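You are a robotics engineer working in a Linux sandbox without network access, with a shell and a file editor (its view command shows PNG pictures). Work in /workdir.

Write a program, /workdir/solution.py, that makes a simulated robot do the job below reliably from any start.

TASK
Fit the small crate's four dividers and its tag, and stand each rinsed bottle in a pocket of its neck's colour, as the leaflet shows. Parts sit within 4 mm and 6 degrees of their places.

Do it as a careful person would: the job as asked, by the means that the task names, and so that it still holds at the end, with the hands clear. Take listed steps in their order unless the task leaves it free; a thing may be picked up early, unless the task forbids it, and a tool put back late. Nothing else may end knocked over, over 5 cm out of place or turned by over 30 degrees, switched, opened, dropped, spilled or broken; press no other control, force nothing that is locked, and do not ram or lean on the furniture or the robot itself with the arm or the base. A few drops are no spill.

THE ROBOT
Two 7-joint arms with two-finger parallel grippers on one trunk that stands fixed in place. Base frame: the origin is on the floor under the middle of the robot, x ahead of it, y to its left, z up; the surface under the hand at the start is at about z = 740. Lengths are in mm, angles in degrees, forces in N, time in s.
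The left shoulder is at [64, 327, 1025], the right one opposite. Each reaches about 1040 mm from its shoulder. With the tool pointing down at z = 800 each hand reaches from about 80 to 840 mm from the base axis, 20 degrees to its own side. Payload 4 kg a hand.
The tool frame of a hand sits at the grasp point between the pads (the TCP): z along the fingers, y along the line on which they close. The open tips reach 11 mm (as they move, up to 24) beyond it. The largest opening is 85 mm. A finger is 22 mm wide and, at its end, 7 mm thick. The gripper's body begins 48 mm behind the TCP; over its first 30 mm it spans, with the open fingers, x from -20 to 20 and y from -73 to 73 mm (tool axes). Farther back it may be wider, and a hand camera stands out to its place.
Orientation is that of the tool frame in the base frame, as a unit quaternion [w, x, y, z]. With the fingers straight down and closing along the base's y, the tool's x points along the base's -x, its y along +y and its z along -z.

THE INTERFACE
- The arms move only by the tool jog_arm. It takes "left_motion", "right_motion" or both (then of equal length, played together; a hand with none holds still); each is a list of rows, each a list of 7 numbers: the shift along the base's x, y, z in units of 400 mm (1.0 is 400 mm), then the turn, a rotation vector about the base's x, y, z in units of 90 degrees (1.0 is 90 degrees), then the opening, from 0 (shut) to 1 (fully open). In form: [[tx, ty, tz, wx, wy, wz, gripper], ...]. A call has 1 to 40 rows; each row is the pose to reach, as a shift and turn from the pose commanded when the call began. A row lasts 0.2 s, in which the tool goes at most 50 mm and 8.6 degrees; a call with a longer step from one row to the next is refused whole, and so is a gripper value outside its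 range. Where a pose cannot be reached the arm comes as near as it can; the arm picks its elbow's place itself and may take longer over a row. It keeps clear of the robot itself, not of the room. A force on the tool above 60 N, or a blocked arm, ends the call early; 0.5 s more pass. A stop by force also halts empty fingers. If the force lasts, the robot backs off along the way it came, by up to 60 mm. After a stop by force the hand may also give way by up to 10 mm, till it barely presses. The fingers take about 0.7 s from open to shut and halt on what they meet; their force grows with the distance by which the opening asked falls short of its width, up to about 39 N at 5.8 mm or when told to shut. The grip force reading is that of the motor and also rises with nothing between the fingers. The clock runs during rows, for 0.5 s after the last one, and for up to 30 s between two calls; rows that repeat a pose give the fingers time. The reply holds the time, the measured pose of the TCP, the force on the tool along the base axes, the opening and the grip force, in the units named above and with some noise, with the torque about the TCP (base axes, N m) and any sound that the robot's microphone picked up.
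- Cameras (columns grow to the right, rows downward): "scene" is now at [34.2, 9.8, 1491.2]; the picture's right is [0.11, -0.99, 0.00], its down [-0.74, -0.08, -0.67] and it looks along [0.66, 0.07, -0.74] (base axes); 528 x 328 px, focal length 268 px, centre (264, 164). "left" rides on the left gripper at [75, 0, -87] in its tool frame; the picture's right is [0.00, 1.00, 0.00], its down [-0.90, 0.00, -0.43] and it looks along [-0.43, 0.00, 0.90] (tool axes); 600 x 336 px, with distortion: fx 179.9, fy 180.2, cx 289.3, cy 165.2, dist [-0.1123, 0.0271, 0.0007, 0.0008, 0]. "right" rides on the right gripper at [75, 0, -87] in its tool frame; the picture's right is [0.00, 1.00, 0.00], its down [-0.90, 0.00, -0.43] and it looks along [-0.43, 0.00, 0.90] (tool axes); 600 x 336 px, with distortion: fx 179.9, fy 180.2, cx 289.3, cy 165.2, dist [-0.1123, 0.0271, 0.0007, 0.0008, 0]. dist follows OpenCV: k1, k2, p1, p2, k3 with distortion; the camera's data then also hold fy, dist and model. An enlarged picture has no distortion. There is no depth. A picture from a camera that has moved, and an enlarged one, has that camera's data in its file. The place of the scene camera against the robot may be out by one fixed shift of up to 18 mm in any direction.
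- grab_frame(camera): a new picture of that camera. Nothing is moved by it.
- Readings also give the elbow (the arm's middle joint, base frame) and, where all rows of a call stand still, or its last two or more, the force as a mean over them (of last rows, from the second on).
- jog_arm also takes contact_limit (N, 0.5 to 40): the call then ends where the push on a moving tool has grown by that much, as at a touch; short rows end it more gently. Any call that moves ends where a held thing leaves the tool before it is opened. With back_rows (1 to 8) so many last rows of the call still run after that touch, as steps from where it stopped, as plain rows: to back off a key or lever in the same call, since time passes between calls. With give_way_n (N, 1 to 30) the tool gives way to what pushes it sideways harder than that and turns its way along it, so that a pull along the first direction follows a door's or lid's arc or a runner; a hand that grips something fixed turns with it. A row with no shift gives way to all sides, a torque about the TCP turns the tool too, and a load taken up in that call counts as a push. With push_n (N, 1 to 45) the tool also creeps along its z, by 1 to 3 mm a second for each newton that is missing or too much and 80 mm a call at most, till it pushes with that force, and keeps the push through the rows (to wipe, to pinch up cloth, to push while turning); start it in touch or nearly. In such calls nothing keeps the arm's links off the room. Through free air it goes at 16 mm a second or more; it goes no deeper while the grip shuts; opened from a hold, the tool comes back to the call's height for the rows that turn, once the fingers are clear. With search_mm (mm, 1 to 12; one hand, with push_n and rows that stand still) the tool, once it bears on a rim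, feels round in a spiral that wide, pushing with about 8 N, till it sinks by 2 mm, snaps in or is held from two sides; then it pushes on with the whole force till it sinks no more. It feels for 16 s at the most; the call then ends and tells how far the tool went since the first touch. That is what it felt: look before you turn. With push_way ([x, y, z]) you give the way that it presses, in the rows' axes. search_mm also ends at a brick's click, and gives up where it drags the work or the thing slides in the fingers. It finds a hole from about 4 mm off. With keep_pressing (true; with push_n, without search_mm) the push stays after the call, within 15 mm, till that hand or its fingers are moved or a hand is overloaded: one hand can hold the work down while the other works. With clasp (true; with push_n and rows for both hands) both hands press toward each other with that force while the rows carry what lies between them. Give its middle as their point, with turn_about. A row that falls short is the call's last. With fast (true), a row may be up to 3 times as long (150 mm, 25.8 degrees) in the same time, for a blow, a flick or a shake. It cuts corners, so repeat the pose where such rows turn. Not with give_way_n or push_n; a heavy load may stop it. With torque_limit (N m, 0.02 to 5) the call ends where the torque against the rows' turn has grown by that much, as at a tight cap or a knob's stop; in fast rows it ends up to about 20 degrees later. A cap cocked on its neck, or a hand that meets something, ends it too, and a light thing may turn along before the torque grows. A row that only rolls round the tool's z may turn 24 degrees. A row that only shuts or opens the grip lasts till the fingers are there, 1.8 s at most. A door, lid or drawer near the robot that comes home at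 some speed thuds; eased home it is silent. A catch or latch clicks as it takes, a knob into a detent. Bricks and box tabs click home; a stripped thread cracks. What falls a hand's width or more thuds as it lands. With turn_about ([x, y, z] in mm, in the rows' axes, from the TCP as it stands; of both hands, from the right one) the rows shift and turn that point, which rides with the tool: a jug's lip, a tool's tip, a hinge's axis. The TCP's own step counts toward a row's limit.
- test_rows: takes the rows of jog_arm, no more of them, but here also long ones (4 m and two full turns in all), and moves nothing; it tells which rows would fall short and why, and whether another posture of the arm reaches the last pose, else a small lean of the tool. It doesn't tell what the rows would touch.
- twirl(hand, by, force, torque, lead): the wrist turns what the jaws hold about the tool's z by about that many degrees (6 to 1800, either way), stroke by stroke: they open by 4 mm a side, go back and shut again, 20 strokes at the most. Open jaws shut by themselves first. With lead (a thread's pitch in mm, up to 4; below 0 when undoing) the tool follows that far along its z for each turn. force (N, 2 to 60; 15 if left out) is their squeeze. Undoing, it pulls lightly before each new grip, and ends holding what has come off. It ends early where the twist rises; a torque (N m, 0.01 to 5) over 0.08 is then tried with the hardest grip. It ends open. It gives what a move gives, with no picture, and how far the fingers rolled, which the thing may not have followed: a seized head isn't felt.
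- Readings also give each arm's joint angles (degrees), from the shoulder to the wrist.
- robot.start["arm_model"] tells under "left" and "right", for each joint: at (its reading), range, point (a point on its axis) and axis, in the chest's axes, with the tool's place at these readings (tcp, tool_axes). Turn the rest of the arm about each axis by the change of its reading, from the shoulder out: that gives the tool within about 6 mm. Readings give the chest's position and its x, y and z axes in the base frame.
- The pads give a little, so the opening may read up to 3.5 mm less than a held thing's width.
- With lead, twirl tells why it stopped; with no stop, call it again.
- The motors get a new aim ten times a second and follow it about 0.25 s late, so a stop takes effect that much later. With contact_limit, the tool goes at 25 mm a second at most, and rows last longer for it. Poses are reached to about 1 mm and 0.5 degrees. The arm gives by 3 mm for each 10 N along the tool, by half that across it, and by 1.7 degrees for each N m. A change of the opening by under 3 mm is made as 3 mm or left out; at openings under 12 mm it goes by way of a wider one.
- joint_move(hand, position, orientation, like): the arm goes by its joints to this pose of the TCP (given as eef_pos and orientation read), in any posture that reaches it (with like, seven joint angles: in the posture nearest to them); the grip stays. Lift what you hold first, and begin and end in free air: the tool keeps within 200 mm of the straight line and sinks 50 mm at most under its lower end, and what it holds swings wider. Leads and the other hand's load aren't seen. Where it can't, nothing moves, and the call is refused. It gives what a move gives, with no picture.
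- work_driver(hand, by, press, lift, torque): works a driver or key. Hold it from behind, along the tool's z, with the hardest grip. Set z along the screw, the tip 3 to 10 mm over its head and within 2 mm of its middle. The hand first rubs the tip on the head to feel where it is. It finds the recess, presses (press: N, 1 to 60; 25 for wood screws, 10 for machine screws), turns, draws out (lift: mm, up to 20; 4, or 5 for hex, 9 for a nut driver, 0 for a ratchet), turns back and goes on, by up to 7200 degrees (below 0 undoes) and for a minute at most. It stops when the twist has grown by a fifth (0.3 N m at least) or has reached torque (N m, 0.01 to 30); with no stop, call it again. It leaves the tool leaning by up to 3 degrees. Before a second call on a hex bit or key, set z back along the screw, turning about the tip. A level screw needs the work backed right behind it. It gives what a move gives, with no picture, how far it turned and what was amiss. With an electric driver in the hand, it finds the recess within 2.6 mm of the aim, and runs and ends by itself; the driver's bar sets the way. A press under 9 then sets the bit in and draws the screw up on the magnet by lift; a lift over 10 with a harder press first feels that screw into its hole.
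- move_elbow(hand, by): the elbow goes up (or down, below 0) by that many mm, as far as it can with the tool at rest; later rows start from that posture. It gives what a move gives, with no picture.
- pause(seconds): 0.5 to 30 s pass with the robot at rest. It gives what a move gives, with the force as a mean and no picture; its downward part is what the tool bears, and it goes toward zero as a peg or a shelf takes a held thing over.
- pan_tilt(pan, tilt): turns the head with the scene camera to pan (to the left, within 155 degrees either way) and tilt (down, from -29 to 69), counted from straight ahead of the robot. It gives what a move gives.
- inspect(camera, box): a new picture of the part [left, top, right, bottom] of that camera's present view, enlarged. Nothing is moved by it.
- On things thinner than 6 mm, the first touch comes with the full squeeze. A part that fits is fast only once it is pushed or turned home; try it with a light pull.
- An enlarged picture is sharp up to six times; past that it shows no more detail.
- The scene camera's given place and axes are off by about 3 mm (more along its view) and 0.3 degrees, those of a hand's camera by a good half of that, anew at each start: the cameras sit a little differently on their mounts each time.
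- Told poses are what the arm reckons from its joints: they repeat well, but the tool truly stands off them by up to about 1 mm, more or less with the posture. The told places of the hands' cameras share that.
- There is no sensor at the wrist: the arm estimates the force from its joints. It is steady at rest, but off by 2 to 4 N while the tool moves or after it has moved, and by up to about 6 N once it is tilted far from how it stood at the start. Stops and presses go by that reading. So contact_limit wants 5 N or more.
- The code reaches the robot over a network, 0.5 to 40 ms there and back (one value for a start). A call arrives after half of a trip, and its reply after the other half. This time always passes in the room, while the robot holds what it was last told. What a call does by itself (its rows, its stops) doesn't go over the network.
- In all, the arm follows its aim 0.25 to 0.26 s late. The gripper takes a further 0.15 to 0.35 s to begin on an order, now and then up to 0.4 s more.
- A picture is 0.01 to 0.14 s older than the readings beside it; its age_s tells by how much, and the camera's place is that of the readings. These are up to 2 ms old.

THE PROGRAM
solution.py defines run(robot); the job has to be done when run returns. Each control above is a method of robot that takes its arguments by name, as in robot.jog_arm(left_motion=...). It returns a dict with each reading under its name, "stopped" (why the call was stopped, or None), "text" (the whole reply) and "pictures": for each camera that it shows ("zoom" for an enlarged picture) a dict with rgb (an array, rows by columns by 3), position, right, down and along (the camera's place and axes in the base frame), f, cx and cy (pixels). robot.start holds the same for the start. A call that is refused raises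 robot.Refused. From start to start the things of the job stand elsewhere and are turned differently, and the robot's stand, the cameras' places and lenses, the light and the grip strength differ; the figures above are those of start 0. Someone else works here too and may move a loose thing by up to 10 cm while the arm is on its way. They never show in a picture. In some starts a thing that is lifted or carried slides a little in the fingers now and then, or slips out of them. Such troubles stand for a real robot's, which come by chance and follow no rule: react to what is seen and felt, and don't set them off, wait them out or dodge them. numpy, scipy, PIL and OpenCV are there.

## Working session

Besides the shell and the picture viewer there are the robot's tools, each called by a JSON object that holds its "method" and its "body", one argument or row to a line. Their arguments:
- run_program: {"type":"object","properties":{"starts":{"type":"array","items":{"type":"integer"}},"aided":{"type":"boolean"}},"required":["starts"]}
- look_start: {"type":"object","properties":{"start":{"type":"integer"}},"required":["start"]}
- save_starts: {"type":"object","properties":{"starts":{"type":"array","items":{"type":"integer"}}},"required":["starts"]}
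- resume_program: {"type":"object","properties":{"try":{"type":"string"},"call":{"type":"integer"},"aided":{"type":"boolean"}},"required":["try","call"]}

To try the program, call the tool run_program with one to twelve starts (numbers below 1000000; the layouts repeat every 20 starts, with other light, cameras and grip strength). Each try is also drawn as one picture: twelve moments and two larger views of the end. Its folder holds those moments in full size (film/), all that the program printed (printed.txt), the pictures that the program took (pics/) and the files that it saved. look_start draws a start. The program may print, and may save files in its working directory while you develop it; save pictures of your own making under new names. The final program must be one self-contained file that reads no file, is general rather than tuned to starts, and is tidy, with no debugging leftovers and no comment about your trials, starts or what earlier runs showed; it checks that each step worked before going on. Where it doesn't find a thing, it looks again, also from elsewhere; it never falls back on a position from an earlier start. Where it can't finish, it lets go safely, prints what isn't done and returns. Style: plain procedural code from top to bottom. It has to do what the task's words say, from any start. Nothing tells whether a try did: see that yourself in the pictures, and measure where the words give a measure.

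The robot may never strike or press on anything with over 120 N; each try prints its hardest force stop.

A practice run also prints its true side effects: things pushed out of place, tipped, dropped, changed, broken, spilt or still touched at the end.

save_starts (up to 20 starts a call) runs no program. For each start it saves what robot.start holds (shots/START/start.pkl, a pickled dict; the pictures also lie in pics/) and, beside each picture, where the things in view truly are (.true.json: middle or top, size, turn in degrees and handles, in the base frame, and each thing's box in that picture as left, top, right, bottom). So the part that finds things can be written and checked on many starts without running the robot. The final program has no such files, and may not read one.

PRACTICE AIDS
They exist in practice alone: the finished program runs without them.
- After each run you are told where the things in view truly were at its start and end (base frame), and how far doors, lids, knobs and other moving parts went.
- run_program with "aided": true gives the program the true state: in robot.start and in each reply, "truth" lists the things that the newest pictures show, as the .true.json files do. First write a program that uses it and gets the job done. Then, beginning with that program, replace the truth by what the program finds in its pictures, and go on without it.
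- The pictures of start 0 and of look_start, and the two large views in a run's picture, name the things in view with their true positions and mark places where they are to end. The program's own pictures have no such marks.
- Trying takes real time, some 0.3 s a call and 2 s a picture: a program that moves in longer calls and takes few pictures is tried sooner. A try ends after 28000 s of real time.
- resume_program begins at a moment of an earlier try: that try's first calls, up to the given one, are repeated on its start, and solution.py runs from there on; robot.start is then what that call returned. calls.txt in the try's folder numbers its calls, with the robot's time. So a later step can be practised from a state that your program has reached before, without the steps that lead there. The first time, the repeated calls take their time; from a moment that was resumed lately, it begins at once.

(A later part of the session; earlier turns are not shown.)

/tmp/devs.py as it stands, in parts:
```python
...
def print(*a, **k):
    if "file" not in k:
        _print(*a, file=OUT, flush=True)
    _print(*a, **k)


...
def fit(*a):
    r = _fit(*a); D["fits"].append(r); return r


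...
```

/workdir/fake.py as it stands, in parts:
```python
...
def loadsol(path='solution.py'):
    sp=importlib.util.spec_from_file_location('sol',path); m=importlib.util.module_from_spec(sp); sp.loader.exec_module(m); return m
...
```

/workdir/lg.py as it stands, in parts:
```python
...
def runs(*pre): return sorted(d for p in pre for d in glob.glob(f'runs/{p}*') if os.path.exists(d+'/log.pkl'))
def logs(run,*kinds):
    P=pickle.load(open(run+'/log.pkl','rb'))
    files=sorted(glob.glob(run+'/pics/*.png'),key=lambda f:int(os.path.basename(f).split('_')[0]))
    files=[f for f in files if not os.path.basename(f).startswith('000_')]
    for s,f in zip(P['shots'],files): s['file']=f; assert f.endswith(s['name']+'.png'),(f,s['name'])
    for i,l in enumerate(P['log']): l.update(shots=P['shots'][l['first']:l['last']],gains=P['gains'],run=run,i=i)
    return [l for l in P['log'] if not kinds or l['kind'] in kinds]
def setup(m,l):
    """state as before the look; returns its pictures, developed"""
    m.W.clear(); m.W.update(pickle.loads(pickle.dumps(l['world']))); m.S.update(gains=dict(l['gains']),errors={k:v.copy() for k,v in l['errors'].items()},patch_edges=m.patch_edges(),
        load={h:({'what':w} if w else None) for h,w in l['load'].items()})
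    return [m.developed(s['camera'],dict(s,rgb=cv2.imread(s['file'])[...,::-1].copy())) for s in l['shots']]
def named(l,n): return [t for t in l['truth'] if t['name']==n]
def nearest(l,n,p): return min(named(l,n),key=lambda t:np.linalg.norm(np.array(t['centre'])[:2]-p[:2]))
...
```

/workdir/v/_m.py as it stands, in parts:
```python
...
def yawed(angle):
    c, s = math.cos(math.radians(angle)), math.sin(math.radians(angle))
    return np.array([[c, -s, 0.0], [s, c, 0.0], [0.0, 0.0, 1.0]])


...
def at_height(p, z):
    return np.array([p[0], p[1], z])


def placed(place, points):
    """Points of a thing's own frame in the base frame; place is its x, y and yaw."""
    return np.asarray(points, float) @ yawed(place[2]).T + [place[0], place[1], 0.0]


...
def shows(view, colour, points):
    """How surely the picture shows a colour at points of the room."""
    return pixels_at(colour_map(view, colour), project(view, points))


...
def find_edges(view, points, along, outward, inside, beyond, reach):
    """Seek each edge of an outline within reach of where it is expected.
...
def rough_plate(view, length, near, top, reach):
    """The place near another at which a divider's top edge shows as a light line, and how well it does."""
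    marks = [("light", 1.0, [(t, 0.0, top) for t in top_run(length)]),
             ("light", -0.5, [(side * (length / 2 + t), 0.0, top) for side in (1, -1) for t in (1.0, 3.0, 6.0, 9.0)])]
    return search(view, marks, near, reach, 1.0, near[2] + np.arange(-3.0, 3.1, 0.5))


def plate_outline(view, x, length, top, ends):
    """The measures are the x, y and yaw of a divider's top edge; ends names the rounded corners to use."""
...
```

{"method": "run_program", "body": {
  "starts": [125,182,188],
  "aided": true
}}

```text
start 125: the program ran to its end; ended at 327 s after 285 calls; force stops 0; side effects: none; picture: runs/019_start125/film.png
truly, at the start (base frame, mm): small crate middle [520.0, 119.0, 800.0], turned -100.0 degrees; long divider middle [378.0, 125.0, 803.0], turned -90.0 degrees; short divider middle [344.0, 205.0, 803.0], turned -90.0 degrees; short divider middle [344.0, 45.0, 803.0], turned -90.0 degrees; short divider middle [310.0, 205.0, 803.0], turned -90.0 degrees; crate tag middle [310.0, 45.0, 785.0], turned -90.0 degrees; green-necked bottle middle [454.0, -220.0, 772.0], turned 94.0 degrees; green-necked bottle middle [678.0, 265.0, 854.0], turned -84.0 degrees; orange-necked bottle middle [465.0, -372.0, 772.0], turned -86.0 degrees; orange-necked bottle middle [352.0, 365.0, 854.0], turned -14.0 degrees; pink-necked bottle middle [456.0, -144.0, 772.0], turned 94.0 degrees; pink-necked bottle middle [450.0, 383.0, 854.0], turned 6.0 degrees; purple-necked bottle middle [468.0, -295.0, 772.0], turned 94.0 degrees; purple-necked bottle middle [556.0, 507.0, 854.0], turned 142.0 degrees; divider rack middle [344.0, 125.0, 753.0], turned -90.0 degrees; small tub middle [461.0, -258.0, 775.0], turned -86.0 degrees
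truly, at the end (base frame, mm): small crate middle [445.0, 115.0, 800.0], turned -99.0 degrees; long divider middle [415.0, 142.0, 833.0], turned -63.0 degrees; short divider middle [335.0, 203.0, 803.0], turned -98.0 degrees; short divider middle [313.0, 44.0, 803.0], turned -98.0 degrees; short divider middle [302.0, 207.0, 803.0], turned -98.0 degrees; crate tag middle [274.0, 50.0, 785.0], turned -98.0 degrees; green-necked bottle middle [454.0, -220.0, 772.0], turned 94.0 degrees; green-necked bottle middle [678.0, 265.0, 854.0], turned -84.0 degrees; orange-necked bottle middle [465.0, -372.0, 772.0], turned -86.0 degrees; orange-necked bottle middle [352.0, 365.0, 854.0], turned -14.0 degrees; pink-necked bottle middle [456.0, -144.0, 772.0], turned 94.0 degrees; pink-necked bottle middle [450.0, 383.0, 854.0], turned 6.0 degrees; purple-necked bottle middle [468.0, -295.0, 772.0], turned 94.0 degrees; purple-necked bottle middle [556.0, 507.0, 854.0], turned 142.0 degrees
Setback with the long divider: the long divider does not go in
Setback with the long divider: the long divider is not in the rack
Setback with the long divider: the long divider is not in the rack
Setback with the long divider: the long divider is not in the rack
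Setback with the long divider: the long divider is not in the rack
Not done: the long divider, short divider 1, short divider 2, short divider 3, green bottle 1, green bottle 2, orange bottle 1, orange bottle 2, pink bottle 1, pink bottle 2, purple bottle 1, purple bottle 2, the tag

start 182: the program crashed; ended at 397 s after 325 calls; force stops 0; side effects: none; picture: runs/019_start182/film.png
truly, at the start (base frame, mm): small crate middle [595.0, 151.0, 800.0], turned -92.0 degrees; long divider middle [430.0, 95.0, 803.0], turned -101.0 degrees; short divider middle [412.0, 180.0, 803.0], turned -101.0 degrees; short divider middle [381.0, 23.0, 803.0], turned -101.0 degrees; short divider middle [378.0, 186.0, 803.0], turned -101.0 degrees; crate tag middle [347.0, 29.0, 785.0], turned -101.0 degrees; green-necked bottle middle [564.0, -252.0, 772.0], turned 87.0 degrees; green-necked bottle middle [424.0, 366.0, 854.0], turned 123.0 degrees; orange-necked bottle middle [558.0, -403.0, 772.0], turned -93.0 degrees; orange-necked bottle middle [590.0, 477.0, 854.0], turned -168.0 degrees; pink-necked bottle middle [576.0, -176.0, 772.0], turned 87.0 degrees; pink-necked bottle middle [553.0, 354.0, 854.0], turned -106.0 degrees; purple-necked bottle middle [569.0, -328.0, 772.0], turned 87.0 degrees; purple-necked bottle middle [459.0, 470.0, 854.0], turned -68.0 degrees; small tub middle [567.0, -290.0, 775.0], turned -93.0 degrees; divider rack middle [396.0, 101.0, 753.0], turned -101.0 degrees
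truly, at the end (base frame, mm): small crate middle [595.0, 151.0, 800.0], turned -92.0 degrees; long divider middle [595.0, 156.0, 801.0], turned -92.0 degrees; short divider middle [595.0, 156.0, 801.0], turned -2.0 degrees; short divider middle [597.0, 225.0, 801.0], turned -2.0 degrees; short divider middle [594.0, 87.0, 801.0], turned 178.0 degrees; crate tag middle [347.0, 29.0, 785.0], turned -101.0 degrees; green-necked bottle middle [564.0, -252.0, 772.0], turned 87.0 degrees; green-necked bottle middle [632.0, 259.0, 860.0], turned 109.0 degrees; orange-necked bottle middle [558.0, -403.0, 772.0], turned -93.0 degrees; orange-necked bottle middle [590.0, 477.0, 854.0], turned -168.0 degrees; pink-necked bottle middle [576.0, -176.0, 772.0], turned 87.0 degrees; pink-necked bottle middle [553.0, 354.0, 854.0], turned -106.0 degrees; purple-necked bottle middle [569.0, -328.0, 772.0], turned 87.0 degrees; purple-necked bottle middle [459.0, 470.0, 854.0], turned -68.0 degrees; small tub middle [567.0, -290.0, 775.0], turned -93.0 degrees; leaflet middle [838.0, -190.0, 873.0], turned -90.0 degrees
Setback with the long divider: the divider is not where it was
Setback with short divider 1: the crate has been moved
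Setback with green bottle 1: the green bottle is not where it was
Traceback (most recent call last):
  File "solution.py", line 1938, in run
    _run(robot)
    ~~~~^^^^^^^
  File "solution.py", line 1796, in run
    undone = [step[0] for step in itertools.dropwhile(lambda step: attempt(*step), steps)]
                                  ~~~~~~~~~~~~~~~~~~~^^^^^^^^^^^^^^^^^^^^^^^^^^^^^^^^^^^^
  File "solution.py", line 1796, in <lambda>
    undone = [step[0] for step in itertools.dropwhile(lambda step: attempt(*step), steps)]
                                                                   ~~~~~~~^^^^^^^
  File "solution.py", line 1974, in attempt
    return _attempt3(what, step, *a)
  File "solution.py", line 1922, in attempt
    return _attempt(what, step, *a)
  File "solution.py", line 1774, in attempt
    step(*arguments)
    ~~~~^^^^^^^^^^^^
  File "solution.py", line 1654, in crate_bottle
    yaws = hold_out_upright(bottle) - 90.0 + np.array([0, -12, 12])
           ~~~~~~~~~~~~~~~~^^^^^^^^
  File "solution.py", line 1564, in hold_out_upright
    see_bottle("right", bottle)
    ~~~~~~~~~~^^^^^^^^^^^^^^^^^
  File "solution.py", line 1906, in outer
    return inner(*a, **k)
  File "solution.py", line 1127, in see_bottle
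    found = seek_bottles(view, bottle["colour"], foot + COLLAR_MIDDLE * axis, 24.0, axes, loose)
  File "solution.py", line 847, in seek_bottles
    labelled = shows(view, "yellow", label).max(1, initial=0.0) > 0.5
               ~~~~~^^^^^^^^^^^^^^^^^^^^^^^
  File "solution.py", line 644, in shows
    return pixels_at(colour_map(view, colour), project(view, points))
  File "solution.py", line 625, in pixels_at
    values = cv2.remap(image, padded, None, cv2.INTER_LINEAR)
cv2.error: OpenCV(4.12.0) /io/opencv/modules/imgproc/src/imgwarp.cpp:1703: error: (-215:Assertion failed) !_map1.empty() in function 'remap'

start 188: the program crashed; ended at 347 s after 271 calls; force stops 0; side effects: none; picture: runs/019_start188/film.png
truly, at the start (base frame, mm): small crate middle [604.0, 35.0, 800.0], turned -91.0 degrees; long divider middle [443.0, 55.0, 803.0], turned -102.0 degrees; short divider middle [427.0, 141.0, 803.0], turned -102.0 degrees; short divider middle [394.0, -16.0, 803.0], turned -102.0 degrees; short divider middle [393.0, 148.0, 803.0], turned -102.0 degrees; crate tag middle [360.0, -9.0, 785.0], turned -102.0 degrees; green-necked bottle middle [529.0, -292.0, 772.0], turned 92.0 degrees; green-necked bottle middle [691.0, 246.0, 854.0], turned -134.0 degrees; orange-necked bottle middle [535.0, -444.0, 772.0], turned -88.0 degrees; orange-necked bottle middle [383.0, 401.0, 854.0], turned 123.0 degrees; pink-necked bottle middle [535.0, -216.0, 772.0], turned 92.0 degrees; pink-necked bottle middle [725.0, 361.0, 854.0], turned -79.0 degrees; purple-necked bottle middle [540.0, -368.0, 772.0], turned 92.0 degrees; purple-necked bottle middle [494.0, 354.0, 854.0], turned 140.0 degrees; small tub middle [535.0, -330.0, 775.0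], turned -88.0 degrees; divider rack middle [410.0, 62.0, 753.0], turned -102.0 degrees
truly, at the end (base frame, mm): small crate middle [604.0, 35.0, 800.0], turned -91.0 degrees; long divider middle [604.0, 40.0, 801.0], turned -91.0 degrees; short divider middle [604.0, 40.0, 801.0], turned -1.0 degrees; short divider middle [605.0, 109.0, 801.0], turned 179.0 degrees; short divider middle [603.0, -30.0, 801.0], turned 179.0 degrees; crate tag middle [360.0, -9.0, 785.0], turned -102.0 degrees; green-necked bottle middle [529.0, -292.0, 772.0], turned 92.0 degrees; green-necked bottle middle [642.0, 143.0, 860.0], turned -144.0 degrees; orange-necked bottle middle [535.0, -444.0, 772.0], turned -88.0 degrees; orange-necked bottle middle [383.0, 401.0, 854.0], turned 123.0 degrees; pink-necked bottle middle [535.0, -216.0, 772.0], turned 92.0 degrees; pink-necked bottle middle [725.0, 361.0, 854.0], turned -79.0 degrees; purple-necked bottle middle [540.0, -368.0, 772.0], turned 92.0 degrees; purple-necked bottle middle [494.0, 354.0, 854.0], turned 140.0 degrees; small tub middle [535.0, -330.0, 775.0], turned -88.0 degrees; leaflet middle [836.0, -224.0, 873.0], turned -90.0 degrees
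Setback with the long divider: the divider is not where it was
Setback with short divider 1: the crate has been moved
Setback with green bottle 1: the green bottle is not where it was
Traceback (most recent call last):
  File "solution.py", line 1938, in run
    _run(robot)
    ~~~~^^^^^^^
  File "solution.py", line 1796, in run
    undone = [step[0] for step in itertools.dropwhile(lambda step: attempt(*step), steps)]
                                  ~~~~~~~~~~~~~~~~~~~^^^^^^^^^^^^^^^^^^^^^^^^^^^^^^^^^^^^
  File "solution.py", line 1796, in <lambda>
    undone = [step[0] for step in itertools.dropwhile(lambda step: attempt(*step), steps)]
                                                                   ~~~~~~~^^^^^^^
  File "solution.py", line 1974, in attempt
    return _attempt3(what, step, *a)
  File "solution.py", line 1922, in attempt
    return _attempt(what, step, *a)
  File "solution.py", line 1774, in attempt
    step(*arguments)
    ~~~~^^^^^^^^^^^^
  File "solution.py", line 1654, in crate_bottle
    yaws = hold_out_upright(bottle) - 90.0 + np.array([0, -12, 12])
           ~~~~~~~~~~~~~~~~^^^^^^^^
  File "solution.py", line 1564, in hold_out_upright
    see_bottle("right", bottle)
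    ~~~~~~~~~~^^^^^^^^^^^^^^^^^
  File "solution.py", line 1906, in outer
    return inner(*a, **k)
  File "solution.py", line 1127, in see_bottle
    found = seek_bottles(view, bottle["colour"], foot + COLLAR_MIDDLE * axis, 24.0, axes, loose)
  File "solution.py", line 847, in seek_bottles
    labelled = shows(view, "yellow", label).max(1, initial=0.0) > 0.5
               ~~~~~^^^^^^^^^^^^^^^^^^^^^^^
  File "solution.py", line 644, in shows
    return pixels_at(colour_map(view, colour), project(view, points))
  File "solution.py", line 625, in pixels_at
    values = cv2.remap(image, padded, None, cv2.INTER_LINEAR)
cv2.error: OpenCV(4.12.0) /io/opencv/modules/imgproc/src/imgwarp.cpp:1703: error: (-215:Assertion failed) !_map1.empty() in function 'remap'
```

```bash
cd /workdir; sed -n 1,75p runs/019_start125/log.txt | cut -c1-200
```

```text
  #1 t=8.5 joi l p=[419.8, 329.1, 1301.0] F=[-1.0, 0.3, -1.3] M=[0.13, -0.06, -0.17] o=85.3 q=[-4, -8, -3, 72, -1, 90, 1]  
  #2 t=16.5 joi r p=[419.3, -328.6, 1301.4] F=[-0.9, 0.9, 0.5] M=[-0.06, -0.06, 0.16] o=85.3 q=[0, -8, 0, 72, 0, 90, 0]  
===== the right camera t 16.5 cpu 1
SURVEY crate [ 515.3  126.6 -100. ] [-2.2 -6.  -0. ] plates 4 tag [305.   47.5 -90. ] scene [0.  4.6 5.5] bottles 8 grS[-6.1  2.9  0. ] orS[-5.4  2.7  0. ] piS[-5.8  2.9  0. ] puS[-5.9  3.4  0. ] orL[
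CHOOSE right 108 -> 27 cost 11.0 prior 7.0 [ 20.9  39.  -51.   64.1  34.2  76.   59.2]
  #15 t=26.5 joi r p=[485.5, 97.2, 1053.1] F=[1.5, -0.8, 0.0] M=[0.24, 0.18, 0.1] o=85.3 q=[22, 39, -49, 64, 33, 76, 60]  
  #16 t=27.8 jog r p=[485.1, 96.6, 1029.5] F=[1.4, 0.7, 0.3] M=[-0.04, 0.16, 0.14] o=85.3 q=[21, 39, -49, 67, 34, 72, 59]  
  #20 t=31.9 jog r p=[485.7, 96.7, 1029.3] F=[0.2, -1.1, -0.7] M=[0.28, -0.01, 0.08] o=85.3 q=[29, 35, -31, 68, 21, 68, -14]  
  #24 t=35.9 jog r p=[484.9, 97.4, 1030.3] F=[0.2, -1.3, 0.0] M=[0.25, 0.13, 0.23] o=85.3 q=[38, 32, -12, 68, 8, 66, -85]  
  #28 t=38.2 jog r p=[485.1, 96.9, 1053.0] F=[0.3, -0.1, -0.9] M=[0.05, 0.12, 0.01] o=85.3 q=[38, 31, -12, 65, 7, 70, -84]  
  #29 t=43.1 joi r p=[419.3, -328.1, 1301.3] F=[1.0, -0.1, -0.1] M=[0.19, 0.04, 0.26] o=85.3 q=[3, -8, 2, 72, 1, 90, -1]  
CALIB right [-0.78  2.34  0.36 -0.12  0.09 -0.07] crate [ 0.5  1.5 -0.1] scene [ 4.2 -0.6 10.1] 1.00 0.89 1.00
===== the left camera t 44.2 cpu 5
SURVEY crate [ 522.1  122.7 -100.1] [ 0.5  1.5 -0.1] plates 4 tag [312.   43.5 -90. ] scene [ 4.2 -0.6 10.1] bottles 8 grS[ 1.  -1.1  0. ] orS[ 1.5 -1.4  0. ] piS[ 1.2 -1.1  0. ] puS[ 1.1 -0.6  0. ] o
CHOOSE left 108 -> 0 cost 4.2 prior 0.0 [ 49.1  31.5  45.   71.9 -21.8  85.  -62.5]
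  #45 t=54.3 joi l p=[522.3, 122.7, 1042.2] F=[-1.1, -0.5, 1.5] M=[0.21, -0.04, -0.19] o=85.3 q=[48, 31, 43, 72, -21, 85, -63]  
  #46 t=55.5 jog l p=[521.9, 123.1, 1035.1] F=[-0.7, -0.6, 1.9] M=[0.33, -0.03, -0.16] o=85.3 q=[48, 31, 43, 73, -21, 84, -63]  
  #50 t=59.5 jog l p=[522.4, 123.0, 1035.3] F=[-1.7, 0.0, 1.6] M=[0.23, -0.12, -0.08] o=85.3 q=[38, 29, 24, 72, -12, 81, 9]  
  #54 t=63.6 jog l p=[521.9, 122.7, 1034.9] F=[-0.4, 0.0, 0.0] M=[0.09, -0.02, -0.16] o=85.3 q=[28, 28, 7, 72, -3, 81, 83]  
  #58 t=69.6 joi l p=[419.5, 328.9, 1301.6] F=[-0.2, -0.4, 0.0] M=[0.31, 0.15, -0.17] o=85.3 q=[2, -8, 1, 72, 0, 90, 0]  
CALIB left [ 0.5   0.32  5.83 -0.12  0.06  0.05] crate [ 0.4  0.5 -0. ] scene [3.9 0.2 9.4] 1.00 0.83 1.00
===== the long divider t 70.6 cpu 9
CHOOSE left 20 -> 0 cost 2.7 prior 0.0 [ 13.5  20.1 -35.8  86.8  11.9  76.9  39.6]
  #62 t=73.8 jog l p=[419.6, 328.7, 1301.5] F=[-0.4, -0.4, 0.0] M=[0.31, 0.13, -0.17] o=23.5 q=[2, -8, 1, 72, 0, 90, 0]  
  #63 t=76.5 joi l p=[388.6, 62.2, 1041.3] F=[-0.7, 1.2, 0.5] M=[0.17, -0.14, -0.17] o=23.5 q=[15, 20, -34, 87, 11, 77, 40]  
  #64 t=77.7 jog l p=[389.5, 62.4, 1012.9] F=[-0.5, 0.9, 0.6] M=[0.06, -0.05, -0.05] o=23.5 q=[16, 21, -33, 91, 12, 72, 39]  
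PLATE [54.9 -0.1  0.1] 0.36 0.21 [0.2 0.2 0.2 0.1]
  #69 t=80.5 jog l p=[377.4, 70.1, 909.9] F=[-0.5, -1.1, -0.3] M=[0.19, -0.07, -0.16] o=23.5 q=[16, 27, -32, 104, 17, 54, 34]  
  #70 t=81.6 jog l p=[378.1, 70.1, 885.4] F=[-1.3, 0.8, 0.6] M=[-0.09, -0.09, -0.14] o=23.5 q=[17, 29, -31, 106, 19, 50, 32]  
  #71 t=83.6 jog l p=[378.1, 70.0, 849.3] F=[-1.1, 0.7, 1.0] M=[0.08, -0.23, 0.04] o=23.5 q=[19, 32, -29, 109, 22, 44, 30] lim 
  #72 t=84.9 jog l p=[378.0, 70.0, 850.3] F=[-1.6, 1.1, 1.9] M=[0.1, -0.28, -0.07] o=2.7 q=[19, 32, -29, 109, 22, 45, 30]  
  #73 t=86.6 jog l p=[377.5, 70.5, 980.5] F=[0.7, -0.9, -2.6] M=[0.23, 0.05, -0.12] o=2.7 q=[14, 21, -34, 97, 13, 66, 38]  
  #74 t=88.5 jog l p=[521.1, 122.8, 980.3] F=[-0.9, -0.8, -1.2] M=[0.26, -0.2, -0.06] o=2.7 q=[5, 34, -32, 78, 18, 74, 61]  
HELD long divider [531.0, 177.0, 933.0] -100.0 0 [-54.9  -0.2  47. ] call 76
CRATE left the long divider [0.5 0.4 0. ] 0.86 0.88 
  #78 t=90.9 jog l p=[521.3, 122.9, 980.1] F=[-0.8, -0.2, -1.2] M=[0.17, -0.03, -0.06] o=2.7 q=[5, 34, -32, 78, 18, 74, 61]  
  #79 t=97.0 jog l p=[520.1, 122.9, 878.3] F=[-0.2, -0.2, 1.8] M=[0.12, -0.1, -0.06] o=2.7 q=[7, 40, -30, 88, 22, 58, 58] lim stopped in row 16 (left hand): the force on the tool changed by as much as
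  #80 t=99.1 jog l p=[522.2, 122.5, 980.1] F=[-0.7, -0.7, 0.7] M=[0.43, -0.08, -0.15] o=2.7 q=[5, 34, -32, 78, 18, 74, 62]  
  #81 t=100.2 jog l p=[522.2, 121.5, 979.6] F=[-0.7, 0.1, 0.1] M=[0.18, -0.06, -0.05] o=2.7 q=[5, 34, -32, 78, 18, 74, 62]  
  #82 t=106.5 jog l p=[520.9, 120.9, 878.3] F=[-0.1, 0.2, -0.1] M=[0.18, 0.14, 0.04] o=2.7 q=[6, 40, -29, 88, 21, 58, 58] lim stopped in row 16 (left hand): the force on the tool changed by as much as
  #83 t=108.6 jog l p=[520.3, 122.1, 980.5] F=[-1.3, -0.5, -2.3] M=[0.12, -0.21, -0.22] o=2.7 q=[6, 33, -32, 78, 18, 73, 62]  
  #84 t=109.8 jog l p=[521.2, 124.3, 979.9] F=[-0.7, 0.6, -0.5] M=[0.02, -0.29, -0.14] o=2.7 q=[5, 33, -32, 79, 18, 73, 62]  
  #85 t=115.9 jog l p=[521.4, 124.3, 878.7] F=[0.4, 0.5, 1.9] M=[0.11, 0.16, 0.04] o=2.7 q=[7, 39, -29, 88, 22, 58, 59] lim stopped in row 16 (left hand): the force on the tool changed by as much as w
  #86 t=118.0 jog l p=[521.5, 125.1, 980.1] F=[-1.1, 0.9, -1.5] M=[0.11, -0.26, 0.04] o=2.7 q=[5, 33, -31, 78, 17, 73, 62]  
  #87 t=119.2 jog l p=[522.1, 124.0, 979.5] F=[-0.7, 0.9, -1.3] M=[0.0, -0.06, -0.01] o=2.7 q=[6, 33, -31, 78, 17, 73, 62]  
  #88 t=125.3 jog l p=[522.3, 122.3, 878.2] F=[1.7, -0.4, 0.2] M=[0.34, 0.31, -0.25] o=2.7 q=[7, 40, -29, 87, 21, 58, 59] lim stopped in row 16 (left hand): the force on the tool changed by as much as
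  #89 t=127.5 jog l p=[522.8, 123.0, 980.3] F=[-0.6, -0.3, -1.6] M=[0.19, -0.07, -0.22] o=2.7 q=[6, 33, -31, 78, 17, 73, 62]  
  #90 t=128.6 jog l p=[519.6, 123.1, 980.6] F=[-0.2, -0.2, -1.7] M=[0.19, -0.03, -0.13] o=2.7 q=[6, 33, -31, 79, 17, 73, 62]  
  #91 t=134.8 jog l p=[520.1, 122.8, 878.2] F=[-0.5, -0.7, 1.9] M=[0.26, 0.01, -0.09] o=2.7 q=[7, 39, -28, 88, 21, 58, 59] lim stopped in row 16 (left hand): the force on the tool changed by as much a
  #92 t=136.9 jog l p=[519.1, 123.4, 980.4] F=[-0.1, -0.8, -2.6] M=[0.33, -0.07, -0.08] o=2.7 q=[6, 33, -31, 79, 17, 73, 62]  
  #93 t=138.0 jog l p=[520.5, 120.6, 979.8] F=[-1.2, 0.0, -0.8] M=[0.16, -0.2, -0.1] o=2.7 q=[6, 33, -31, 78, 17, 73, 62]  
  #94 t=144.2 jog l p=[519.8, 119.8, 878.2] F=[-0.6, 0.8, 0.2] M=[0.03, 0.0, -0.04] o=2.7 q=[8, 39, -28, 88, 21, 58, 59] lim stopped in row 16 (left hand): the force on the tool changed by as much as 
  #95 t=146.3 jog l p=[520.7, 120.9, 980.6] F=[0.5, 0.7, -1.8] M=[0.04, 0.08, -0.06] o=2.7 q=[6, 33, -30, 78, 17, 73, 62]  
  #96 t=147.5 jog l p=[521.1, 126.7, 979.6] F=[-0.9, -0.3, -1.7] M=[0.11, -0.22, -0.22] o=2.7 q=[6, 33, -30, 79, 17, 73, 63]  
  #97 t=153.7 jog l p=[521.9, 125.4, 878.2] F=[-0.1, -0.8, 1.9] M=[0.41, -0.12, -0.18] o=2.7 q=[7, 39, -28, 88, 20, 58, 59] lim stopped in row 16 (left hand): the force on the tool changed by as much 
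  #98 t=155.8 jog l p=[521.5, 127.3, 980.1] F=[-0.9, 1.9, -2.7] M=[-0.19, -0.03, 0.08] o=2.7 q=[5, 33, -30, 79, 16, 73, 64]  
Setback with the long divider: the long divider does not go in
  #99 t=156.9 jog l p=[521.0, 122.8, 979.8] F=[0.5, 0.6, -2.1] M=[0.15, 0.17, -0.09] o=2.7 q=[6, 33, -30, 78, 17, 73, 62]  
  #100 t=159.0 jog l p=[378.3, 69.5, 980.4] F=[2.1, 0.8, -2.2] M=[0.11, -0.34, -0.05] o=2.7 q=[16, 20, -31, 98, 12, 65, 39]  
  #101 t=161.8 jog l p=[378.0, 69.0, 936.2] F=[-0.1, 0.6, -0.1] M=[-0.24, -0.16, -0.16] o=3.2 q=[17, 24, -30, 102, 14, 58, 37] lim stopped in row 3 (left hand): the force on the tool changed by as muc
  #102 t=163.1 jog l p=[378.0, 70.2, 936.1] F=[1.4, -0.9, 1.6] M=[0.35, 0.23, -0.02] o=24.0 q=[17, 24, -30, 102, 14, 58, 37]  
  #103 t=164.5 jog l p=[377.4, 69.9, 996.8] F=[-2.0, 0.7, -1.2] M=[-0.01, -0.29, -0.12] o=24.0 q=[16, 20, -32, 96, 11, 68, 40]  
  #104 t=165.8 jog l p=[377.2, 70.1, 1042.2] F=[-1.3, 1.2, -2.8] M=[0.04, -0.1, -0.07] o=24.0 q=[15, 17, -32, 90, 9, 76, 41]  
  #105 t=168.6 joi l p=[419.6, 329.3, 1300.9] F=[-2.0, -0.1, -0.5] M=[0.16, -0.29, -0.11] o=24.0 q=[-1, -8, -1, 72, 0, 90, 0]  
NEW small crate [445.0, 115.0, 800.0] -99.0 0  call 108
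NEW long divider [415.0, 142.0, 833.0] -63.0 63  call 108
NEW short divider [335.0, 203.0, 803.0] -98.0 2  call 108
NEW short divider [313.0, 44.0, 803.0] -98.0 5  call 108
NEW short divider [302.0, 207.0, 803.0] -98.0 3  call 108
NEW crate tag [274.0, 50.0, 785.0] -98.0 5  call 108
SURVEY crate [445.9 118.7 -99. ] [ 0.7  0.3 -0. ] plates 3 tag [273.   47.5 -96. ] scene [3.9 0.2 9.4] bottles 8 grS[ 0.1 -0.7  0. ] orS[ 0.5 -1.2  0. ] piS[ 0.3 -0.9  0. ] puS[-0.  -0.4  0. ] orL[ 1.
CHOOSE left 2 -> 0 cost 3.6 prior 0.0 [  6.1  11.3 -35.7  97.    6.8  73.9  54.8]
  #118 t=177.6 joi l p=[354.5, 116.5, 1042.5] F=[-2.5, 0.0, -1.1] M=[0.06, -0.36, -0.04] o=24.0 q=[7, 11, -35, 97, 7, 74, 55]  
  #119 t=178.7 jog l p=[354.6, 115.8, 1013.0] F=[0.1, 1.1, 0.9] M=[-0.07, 0.08, -0.02] o=24.0 q=[8, 13, -35, 101, 8, 69, 54]  
NEW divider rack [321.0, 124.0, 753.0] -98.0 0  call 121
```

View /workdir/runs/019_start125/film.png

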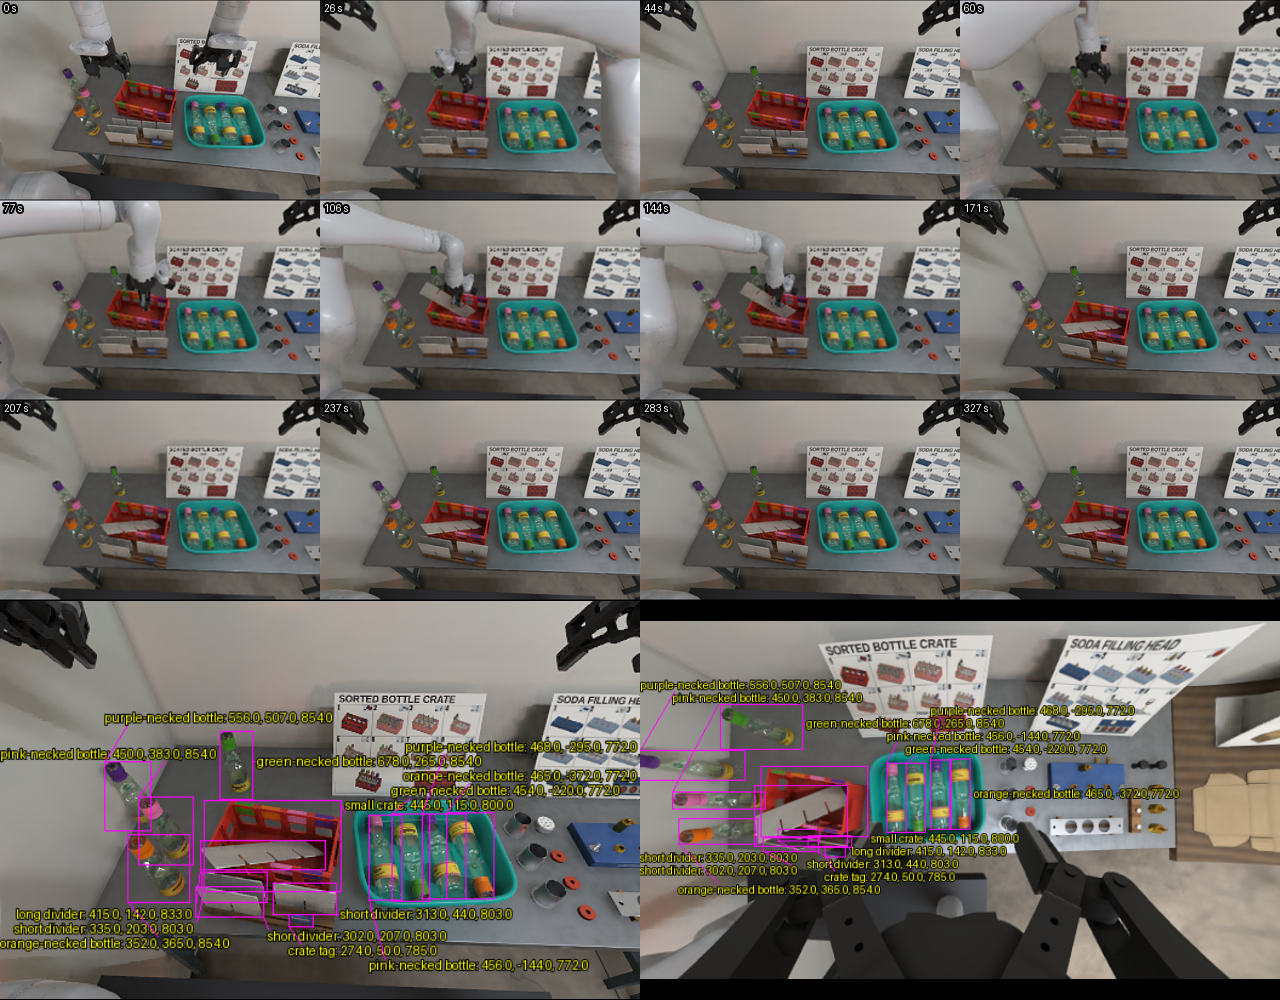

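```bash
cd /workdir; export OMP_NUM_THREADS=1; grep -h "^HELD.*\(divider\|tag\)" runs/01[3-9]*/log.txt | python3 -c "
import sys,re,numpy as np
R={}
for l in sys.stdin:
    n=l.split('[')[0][5:]; v=np.array(l.split('[')[2].split(']')[0].split(),float); tilt=l.split(']')[1].split()[1]
    R.setdefault(n,[]).append([*v,float(tilt)])
np.set_printoptions(precision=1,suppress=True,linewidth=200)
for n,v in R.items():
    v=np.array(v); print(n,len(v)); 
    med=np.median(v,0); print(med); 
    for r in v:
        if abs(r[1])<6 and (abs(np.hypot(r[0],r[2])-np.hypot(med[0],med[2]))>2 or r[3]>0): print('   ',r)
" | head -70
cat > t_ends.py <<'E'
from lg import *
import sys
m=loadsol()
for run in runs('014','015','017','018','019'):
  out=[]
  for l in logs(run,'see_plate'):
    vs=setup(m,l); plate=l['args'][1]; length=plate['length']; top=plate.get('top',858.)
    whole,halves=vs[0],vs[1:3]
    if len(halves)<2: continue
    rough=m.rough_plate(whole,length,plate['place'],top,14.)[0]
    spread=[4,4,2,5. if plate.get('leans') else .1]
    x,doubt,ag=max((m.fit(halves,lambda view,x:m.plate_outline(view,x,length,x[3],(1,-1)),[*s,top],spread,(5.,3.,2.)) for s in (rough,plate['place'])),key=lambda o:o[2])
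    e=[bool(m.find_edges(*m.plate_outline(v,x,length,x[3],(end,)),1.5)[3][-1]) for v,end in zip(halves,(1,-1))]
    T=named(l,'long divider' if length>200 else 'short divider')
    err=None
    if T:
        t=nearest(l,T[0]['name'],x); err=round(float(((m.at_height(x,0)-m.at_height(t['centre'],0))@m.yawed(x[2]))[0]),1)
    out.append(1)
    if not all(e) or (err and abs(err)>2): print(run,l['i'],length,plate.get('leans'),e,round(ag,2),doubt[:2],err)
  print(run,len(out),file=sys.stderr)
E
python3 t_ends.py 2>/tmp/n.txt; awk '{s+=$2}END{print s}' /tmp/n.txt
```

```text
long divider  27
[-0.1  0.3 47.   0. ]
    [-0.1  0.7 53.   0. ]
    [ 2.7  0.6 29.   0. ]
    [-54.9  -0.2  47.    0. ]
short divider  59
[-0.2  0.  47.   0. ]
    [ 0.2 -0.8 50.   0. ]
    [ 0.1 -0.  51.   0. ]
    [ 0.3  0.8 51.   0. ]
    [-11.6  -0.2  50.7   1. ]
crate tag  11
[-0.9 -0.2 35.1  0. ]
    [-2.2 -0.3 41.3  4. ]
    [ 4.1  0.2 38.9  0. ]
    [ 4.9  0.1 40.8  0. ]
runs/014_start123 27 136.0 None [True, True] 0.51 [0.09 0.15] 2.6
runs/014_start123 31 136.0 None [True, True] 0.55 [0.09 0.15] -2.8
runs/014_start123 35 136.0 None [True, True] 0.35 [0.11 0.15] -2.5
runs/014_start126 16 136.0 None [True, True] 0.54 [0.07 0.19] 2.2
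runs/014_start127 16 136.0 None [True, True] 0.52 [0.07 0.19] 3.0
runs/014_start129 12 136.0 None [False, False] 0.21 [0.13 4.  ] 139.0
runs/014_start129 14 136.0 None [False, False] 0.23 [0.12 4.  ] 148.7
runs/014_start129 16 136.0 None [False, False] 0.23 [0.13 4.  ] 147.7
runs/014_start129 18 136.0 None [False, False] 0.21 [0.12 4.  ] 134.7
runs/014_start129 20 136.0 None [False, False] 0.24 [0.12 4.  ] 148.7
runs/014_start130 7 136.0 None [False, False] 0.15 [0.18 4.  ] -26.3
runs/014_start130 13 136.0 None [False, False] 0.15 [0.19 4.  ] 137.7
runs/014_start130 15 136.0 None [False, False] 0.14 [0.19 4.  ] 139.7
runs/014_start130 17 136.0 None [False, False] 0.14 [0.19 4.  ] 137.7
runs/014_start130 19 136.0 None [False, False] 0.14 [0.19 4.  ] 134.7
runs/014_start130 21 136.0 None [False, False] 0.17 [0.13 4.  ] 139.7
runs/014_start131 12 136.0 None [False, False] 0.25 [0.4  3.98] 143.3
runs/014_start131 14 136.0 None [False, False] 0.25 [0.39 3.98] 144.4
runs/014_start131 16 136.0 None [False, False] 0.26 [0.4  3.98] 140.3
runs/014_start131 18 136.0 None [False, False] 0.26 [0.4  3.98] 138.3
runs/014_start131 20 136.0 None [False, False] 0.26 [0.4  3.98] 141.3
runs/014_start132 15 136.0 None [False, True] 0.54 [0.07 0.19] 1.9
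runs/017_start173 5 274.0 False [False, True] 0.44 [0.1  0.21] 2.0
runs/017_start177 6 274.0 True [False, True] 0.44 [0.11 2.92] -5.0
runs/018_start164 6 274.0 True [False, True] 0.5 [0.17 0.18] -3.0
runs/018_start166 6 274.0 True [False, True] 0.25 [1.13 2.89] -3.6
runs/018_start166 9 274.0 True [False, True] 0.21 [1.16 2.89] -2.8
runs/018_start166 12 274.0 True [False, True] 0.19 [1.16 2.89] -4.0
runs/019_start125 4 274.0 False [True, False] 0.36 [0.13 0.21] 54.9
runs/019_start182 4 274.0 False [False, False] 0.11 [0.66 3.96] 49.6
runs/019_start188 3 274.0 False [False, False] 0.33 [0.83 3.91] 44.3
169
```

```bash
cd /workdir; export OMP_NUM_THREADS=1; grep -n -B8 -A12 "^HELD.*\(-11.6  -0.2\|2.7  0.6 29\)" runs/01[3-9]*/log.txt | cut -c1-180 | sed 's/runs.//; s/.log.txt//'
cat > t_ends.py <<'E'
from lg import *
import sys
m=loadsol()
for run in runs('014','015','017','018','019'):
  for l in logs(run,'see_plate'):
    vs=setup(m,l); plate=l['args'][1]; length=plate['length']; top=plate.get('top',858.)
    whole,halves=vs[0],vs[1:3]
    if len(halves)<2: continue
    rough=m.rough_plate(whole,length,plate['place'],top,14.)[0]
    spread=[4,4,2,5. if plate.get('leans') else .1]
    x,doubt,ag=max((m.fit(halves,lambda view,x:m.plate_outline(view,x,length,x[3],(1,-1)),[*s,top],spread,(5.,3.,2.)) for s in (rough,plate['place'])),key=lambda o:o[2])
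    if ag<.25 or max(doubt[:2])>1: continue
    def li(ts): return [round(float(m.shows(whole,'light',m.placed(x,[(end*(length/2+t),0,x[3]) for t in ts])).mean()),2) for end in (1,-1)]
    out,ins=li([7,10,13,16,19]),li([-7,-10,-13,-16,-19])
    if max(out)>.2 or min(ins)<.6: print(run,l['i'],length,plate.get('leans'),'out',out,'in',ins)
E
python3 t_ends.py
```

```text
018_start164-47-  #90 t=98.2 jog l p=[438.2, 162.1, 912.7] F=[0.7, -0.1, 1.1] M=[-0.02, -0.02, 0.04] o=24.0 q=[12, 24, -17, 104, 8, 53, 57]  
018_start164-48-  #91 t=101.2 jog l p=[438.8, 161.9, 884.1] F=[1.4, 0.1, 3.3] M=[-0.04, 0.19, -0.03] o=24.0 q=[12, 27, -16, 106, 10, 48, 56] lim 
018_start164-49-  #92 t=103.7 jog l p=[416.2, 160.8, 883.0] F=[-0.9, -1.5, 0.4] M=[0.02, -0.08, 0.11] o=24.0 q=[13, 25, -16, 110, 9, 47, 55] lim 
018_start164-50-  #93 t=107.0 jog l p=[415.8, 161.0, 849.9] F=[0.0, -0.7, 1.5] M=[0.07, -0.05, 0.05] o=24.0 q=[14, 28, -15, 112, 11, 41, 53] lim 
018_start164-51-  #94 t=107.8 jog l p=[408.9, 161.1, 849.8] F=[1.7, -0.8, 0.9] M=[0.1, 0.01, 0.18] o=24.0 q=[14, 28, -16, 114, 11, 40, 53] lim 
018_start164-52-  #95 t=109.3 jog l p=[408.9, 161.1, 849.8] F=[1.3, -0.6, 1.6] M=[0.14, 0.01, 0.21] o=2.9 q=[14, 28, -16, 113, 11, 40, 53]  
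018_start164-53-  #96 t=111.2 jog l p=[408.5, 160.6, 980.4] F=[0.6, 1.6, -1.6] M=[-0.18, -0.08, 0.1] o=2.9 q=[11, 16, -19, 102, 6, 64, 58]  
018_start164-54-  #97 t=113.0 jog l p=[529.1, 132.7, 980.1] F=[0.9, -1.0, -1.6] M=[0.02, -0.01, 0.13] o=2.9 q=[13, 31, -17, 78, 9, 72, 60]  
018_start164:55:HELD long divider [528.0, 130.0, 951.0] -90.0 0 [ 2.7  0.6 29. ] call 99
018_start164-56-CRATE left the long divider [-0.4 -0.3  0.3] 0.80 0.80 
018_start164-57-  #101 t=115.3 jog l p=[528.3, 132.7, 980.0] F=[2.1, -1.2, -1.1] M=[0.03, 0.09, 0.01] o=2.9 q=[13, 31, -17, 78, 9, 72, 60]  
018_start164-58-  #102 t=123.0 jog l p=[528.2, 133.2, 844.9] F=[2.6, -0.2, -2.1] M=[-0.14, 0.27, -0.01] o=2.9 q=[14, 40, -14, 90, 12, 52, 58] lim 
018_start164-59-  #103 t=124.3 jog l p=[528.2, 133.2, 844.9] F=[2.4, -0.1, -1.3] M=[-0.15, 0.26, 0.0] o=24.0 q=[14, 40, -14, 90, 12, 52, 58]  
018_start164-60-  #104 t=125.6 jog l p=[528.2, 132.9, 905.1] F=[1.3, -0.2, 0.0] M=[-0.07, 0.01, -0.04] o=24.0 q=[14, 35, -15, 86, 10, 60, 59]  
018_start164-61-  #105 t=127.2 jog l p=[528.2, 132.9, 905.2] F=[1.3, -0.2, 0.0] M=[-0.07, 0.01, -0.05] o=0.0 q=[14, 35, -15, 86, 10, 60, 59]  
018_start164-62-  #106 t=129.8 jog l p=[529.3, 132.9, 879.6] F=[1.5, -0.9, 0.5] M=[0.08, 0.1, 0.14] o=0.0 q=[14, 37, -15, 87, 11, 57, 58] lim stopped in row 8 (left ha
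018_start164-63-  #107 t=131.0 jog l p=[528.4, 132.9, 909.8] F=[0.7, -0.1, -2.0] M=[-0.06, -0.03, 0.03] o=0.0 q=[13, 35, -16, 85, 10, 61, 59]  
018_start164-64-  #108 t=132.3 jog l p=[528.1, 132.7, 980.6] F=[1.9, -0.2, 0.7] M=[0.07, 0.2, 0.07] o=0.0 q=[13, 31, -16, 78, 9, 72, 60]  
018_start164-65-INSIDE long divider [528.0, 130.0, 801.0] -90.0 0  call 110
018_start164-66-CRATE left None [-0.3 -0.1  0.2] 0.81 0.81 
018_start164-67-DIVIDER 0.71 [-1.1 -0.   0. ]
--
019_start188-133-  #193 t=251.4 jog l p=[396.0, 120.2, 1012.9] F=[1.9, 0.9, 0.4] M=[-0.2, 0.06, 0.1] o=24.1 q=[66, 16, 44, 98, -12, 71, -96]  
019_start188-134-PLATE [-0.4 -0.6  0. ] 0.58 0.02 [1.6 3.9 1.6 0.1]
019_start188-135-  #198 t=254.1 jog l p=[391.8, 148.7, 909.8] F=[1.8, 0.3, -0.1] M=[-0.07, 0.23, 0.07] o=24.1 q=[69, 26, 44, 109, -8, 55, -101]  
019_start188-136-  #199 t=255.2 jog l p=[392.5, 148.8, 885.2] F=[-0.6, 1.3, -0.9] M=[-0.29, -0.12, 0.07] o=24.1 q=[67, 29, 42, 110, -9, 51, -100]  
019_start188-137-  #200 t=257.1 jog l p=[391.9, 148.5, 849.7] F=[0.9, 0.6, 1.3] M=[-0.19, 0.03, 0.1] o=24.1 q=[65, 32, 40, 113, -12, 46, -98] lim 
019_start188-138-  #201 t=258.7 jog l p=[392.1, 148.5, 849.8] F=[1.3, 0.4, 1.2] M=[-0.16, -0.01, 0.12] o=2.9 q=[65, 32, 40, 113, -12, 45, -99]  
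019_start188-139-  #202 t=260.4 jog l p=[392.3, 148.4, 980.6] F=[1.8, 1.3, -1.4] M=[-0.17, 0.12, -0.06] o=2.9 q=[71, 20, 46, 102, -3, 67, -104]  
019_start188-140-  #203 t=263.9 jog l p=[602.8, -29.1, 979.5] F=[1.0, -0.2, -0.1] M=[-0.11, 0.11, 0.03] o=2.9 q=[45, 44, 20, 57, -8, 71, -29]  
019_start188:141:HELD short divider [602.0, -29.0, 928.0] 179.0 1 [-11.6  -0.2  50.7] call 205
019_start188-142-CRATE left a short divider [-0.2 -0.3  0. ] 0.84 0.84 
019_start188-143-  #207 t=266.2 jog l p=[602.4, -29.2, 979.8] F=[1.2, -0.1, -0.4] M=[-0.08, 0.08, 0.06] o=2.9 q=[45, 43, 20, 57, -8, 71, -29]  
019_start188-144-  #208 t=272.2 jog l p=[603.0, -29.5, 886.1] F=[0.8, -1.7, -0.1] M=[0.31, 0.16, -0.06] o=2.9 q=[45, 48, 18, 66, -8, 58, -29] lim 
019_start188-145-  #209 t=273.5 jog l p=[603.0, -29.5, 886.1] F=[0.8, -1.7, 0.3] M=[0.3, 0.17, -0.04] o=24.1 q=[45, 48, 18, 66, -8, 58, -29]  
019_start188-146-  #210 t=274.6 jog l p=[602.7, -29.4, 905.4] F=[1.9, -0.6, -1.6] M=[0.09, 0.19, -0.17] o=24.1 q=[45, 46, 18, 65, -8, 60, -30]  
019_start188-147-  #211 t=276.0 jog l p=[602.7, -29.4, 905.4] F=[1.9, -0.7, -1.6] M=[0.09, 0.22, -0.13] o=0.0 q=[45, 46, 18, 65, -8, 60, -30]  
019_start188-148-  #212 t=277.1 jog l p=[597.6, -29.5, 905.1] F=[1.4, 0.4, -0.7] M=[-0.16, 0.07, 0.0] o=0.0 q=[46, 46, 18, 66, -8, 60, -30]  
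019_start188-149-  #213 t=279.7 jog l p=[597.8, -29.5, 881.4] F=[-0.5, -0.4, 2.7] M=[0.0, 0.07, 0.05] o=0.0 q=[46, 47, 18, 68, -8, 56, -30] lim stopped in row 8 (left 
019_start188-150-  #214 t=280.8 jog l p=[597.4, -28.7, 910.8] F=[2.3, 1.2, 1.0] M=[-0.18, 0.37, -0.12] o=0.0 q=[46, 46, 18, 66, -8, 60, -30]  
019_start188-151-  #215 t=282.3 jog l p=[597.7, -29.0, 979.7] F=[-0.1, 0.2, -1.8] M=[-0.21, -0.1, -0.06] o=0.0 q=[45, 43, 18, 58, -7, 71, -30]  
019_start188-152-INSIDE short divider [603.0, -30.0, 801.0] 179.0 0  call 217
019_start188-153-CRATE left None [-0.  -0.2  0.1] 0.88 0.88 
runs/014_start121 6 274.0 None out [0.0, 0.0] in [0.18, 1.0]
runs/014_start121 12 136.0 None out [0.59, 0.0] in [1.0, 1.0]
runs/014_start123 27 136.0 None out [0.02, 0.81] in [1.0, 1.0]
runs/014_start124 7 136.0 None out [0.0, 1.0] in [1.0, 1.0]
runs/014_start126 8 136.0 None out [0.0, 1.0] in [1.0, 1.0]
runs/014_start127 8 136.0 None out [0.0, 1.0] in [1.0, 1.0]
runs/014_start128 8 136.0 None out [0.0, 0.99] in [0.89, 1.0]
runs/014_start129 8 136.0 None out [0.0, 1.0] in [1.0, 1.0]
runs/014_start130 9 136.0 None out [0.0, 1.0] in [1.0, 1.0]
runs/014_start131 8 136.0 None out [0.0, 1.0] in [1.0, 1.0]
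runs/014_start132 7 136.0 None out [0.0, 1.0] in [1.0, 1.0]
runs/014_start133 6 274.0 None out [0.0, 0.0] in [0.55, 1.0]
runs/014_start133 10 136.0 None out [0.0, 1.0] in [0.96, 1.0]
runs/014_start134 8 136.0 None out [0.0, 1.0] in [1.0, 1.0]
runs/015_start140 9 136.0 None out [0.23, 0.0] in [1.0, 1.0]
runs/015_start142 8 136.0 None out [0.0, 1.0] in [1.0, 1.0]
runs/015_start143 10 136.0 None out [0.18, 1.0] in [1.0, 1.0]
runs/015_start145 8 136.0 None out [0.0, 1.0] in [1.0, 1.0]
runs/015_start149 8 136.0 None out [0.0, 1.0] in [1.0, 1.0]
runs/015_start150 8 136.0 None out [0.0, 1.0] in [1.0, 1.0]
runs/015_start151 8 136.0 None out [0.0, 1.0] in [1.0, 1.0]
runs/015_start155 7 136.0 None out [0.01, 1.0] in [1.0, 1.0]
runs/015_start156 10 136.0 None out [0.0, 1.0] in [1.0, 1.0]
runs/015_start157 8 136.0 None out [0.0, 1.0] in [1.0, 1.0]
runs/015_start158 10 136.0 None out [0.0, 1.0] in [1.0, 1.0]
runs/015_start159 8 136.0 None out [0.0, 1.0] in [0.73, 1.0]
runs/015_start159 10 136.0 None out [0.0, 1.0] in [1.0, 1.0]
runs/017_start162 11 136.0 True out [0.0, 0.83] in [1.0, 1.0]
runs/017_start173 5 274.0 False out [0.0, 0.0] in [0.0, 1.0]
runs/017_start173 8 274.0 True out [0.0, 0.28] in [1.0, 1.0]
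runs/017_start173 13 136.0 True out [0.0, 0.79] in [1.0, 1.0]
runs/017_start173 15 136.0 True out [0.0, 0.84] in [1.0, 1.0]
runs/017_start179 9 136.0 True out [0.0, 0.77] in [1.0, 1.0]
runs/018_start162 9 136.0 True out [0.0, 0.84] in [1.0, 1.0]
runs/018_start164 11 136.0 False out [0.0, 1.0] in [1.0, 1.0]
runs/018_start177 11 136.0 True out [0.0, 0.93] in [1.0, 1.0]
runs/018_start177 13 136.0 True out [0.0, 0.9] in [1.0, 1.0]
runs/019_start125 4 274.0 False out [0.0, 1.0] in [0.0, 1.0]
runs/019_start182 10 136.0 False out [0.0, 1.0] in [1.0, 1.0]
runs/019_start188 9 136.0 False out [0.0, 1.0] in [1.0, 1.0]
runs/019_start188 12 136.0 False out [0.0, 1.0] in [1.0, 1.0]
```

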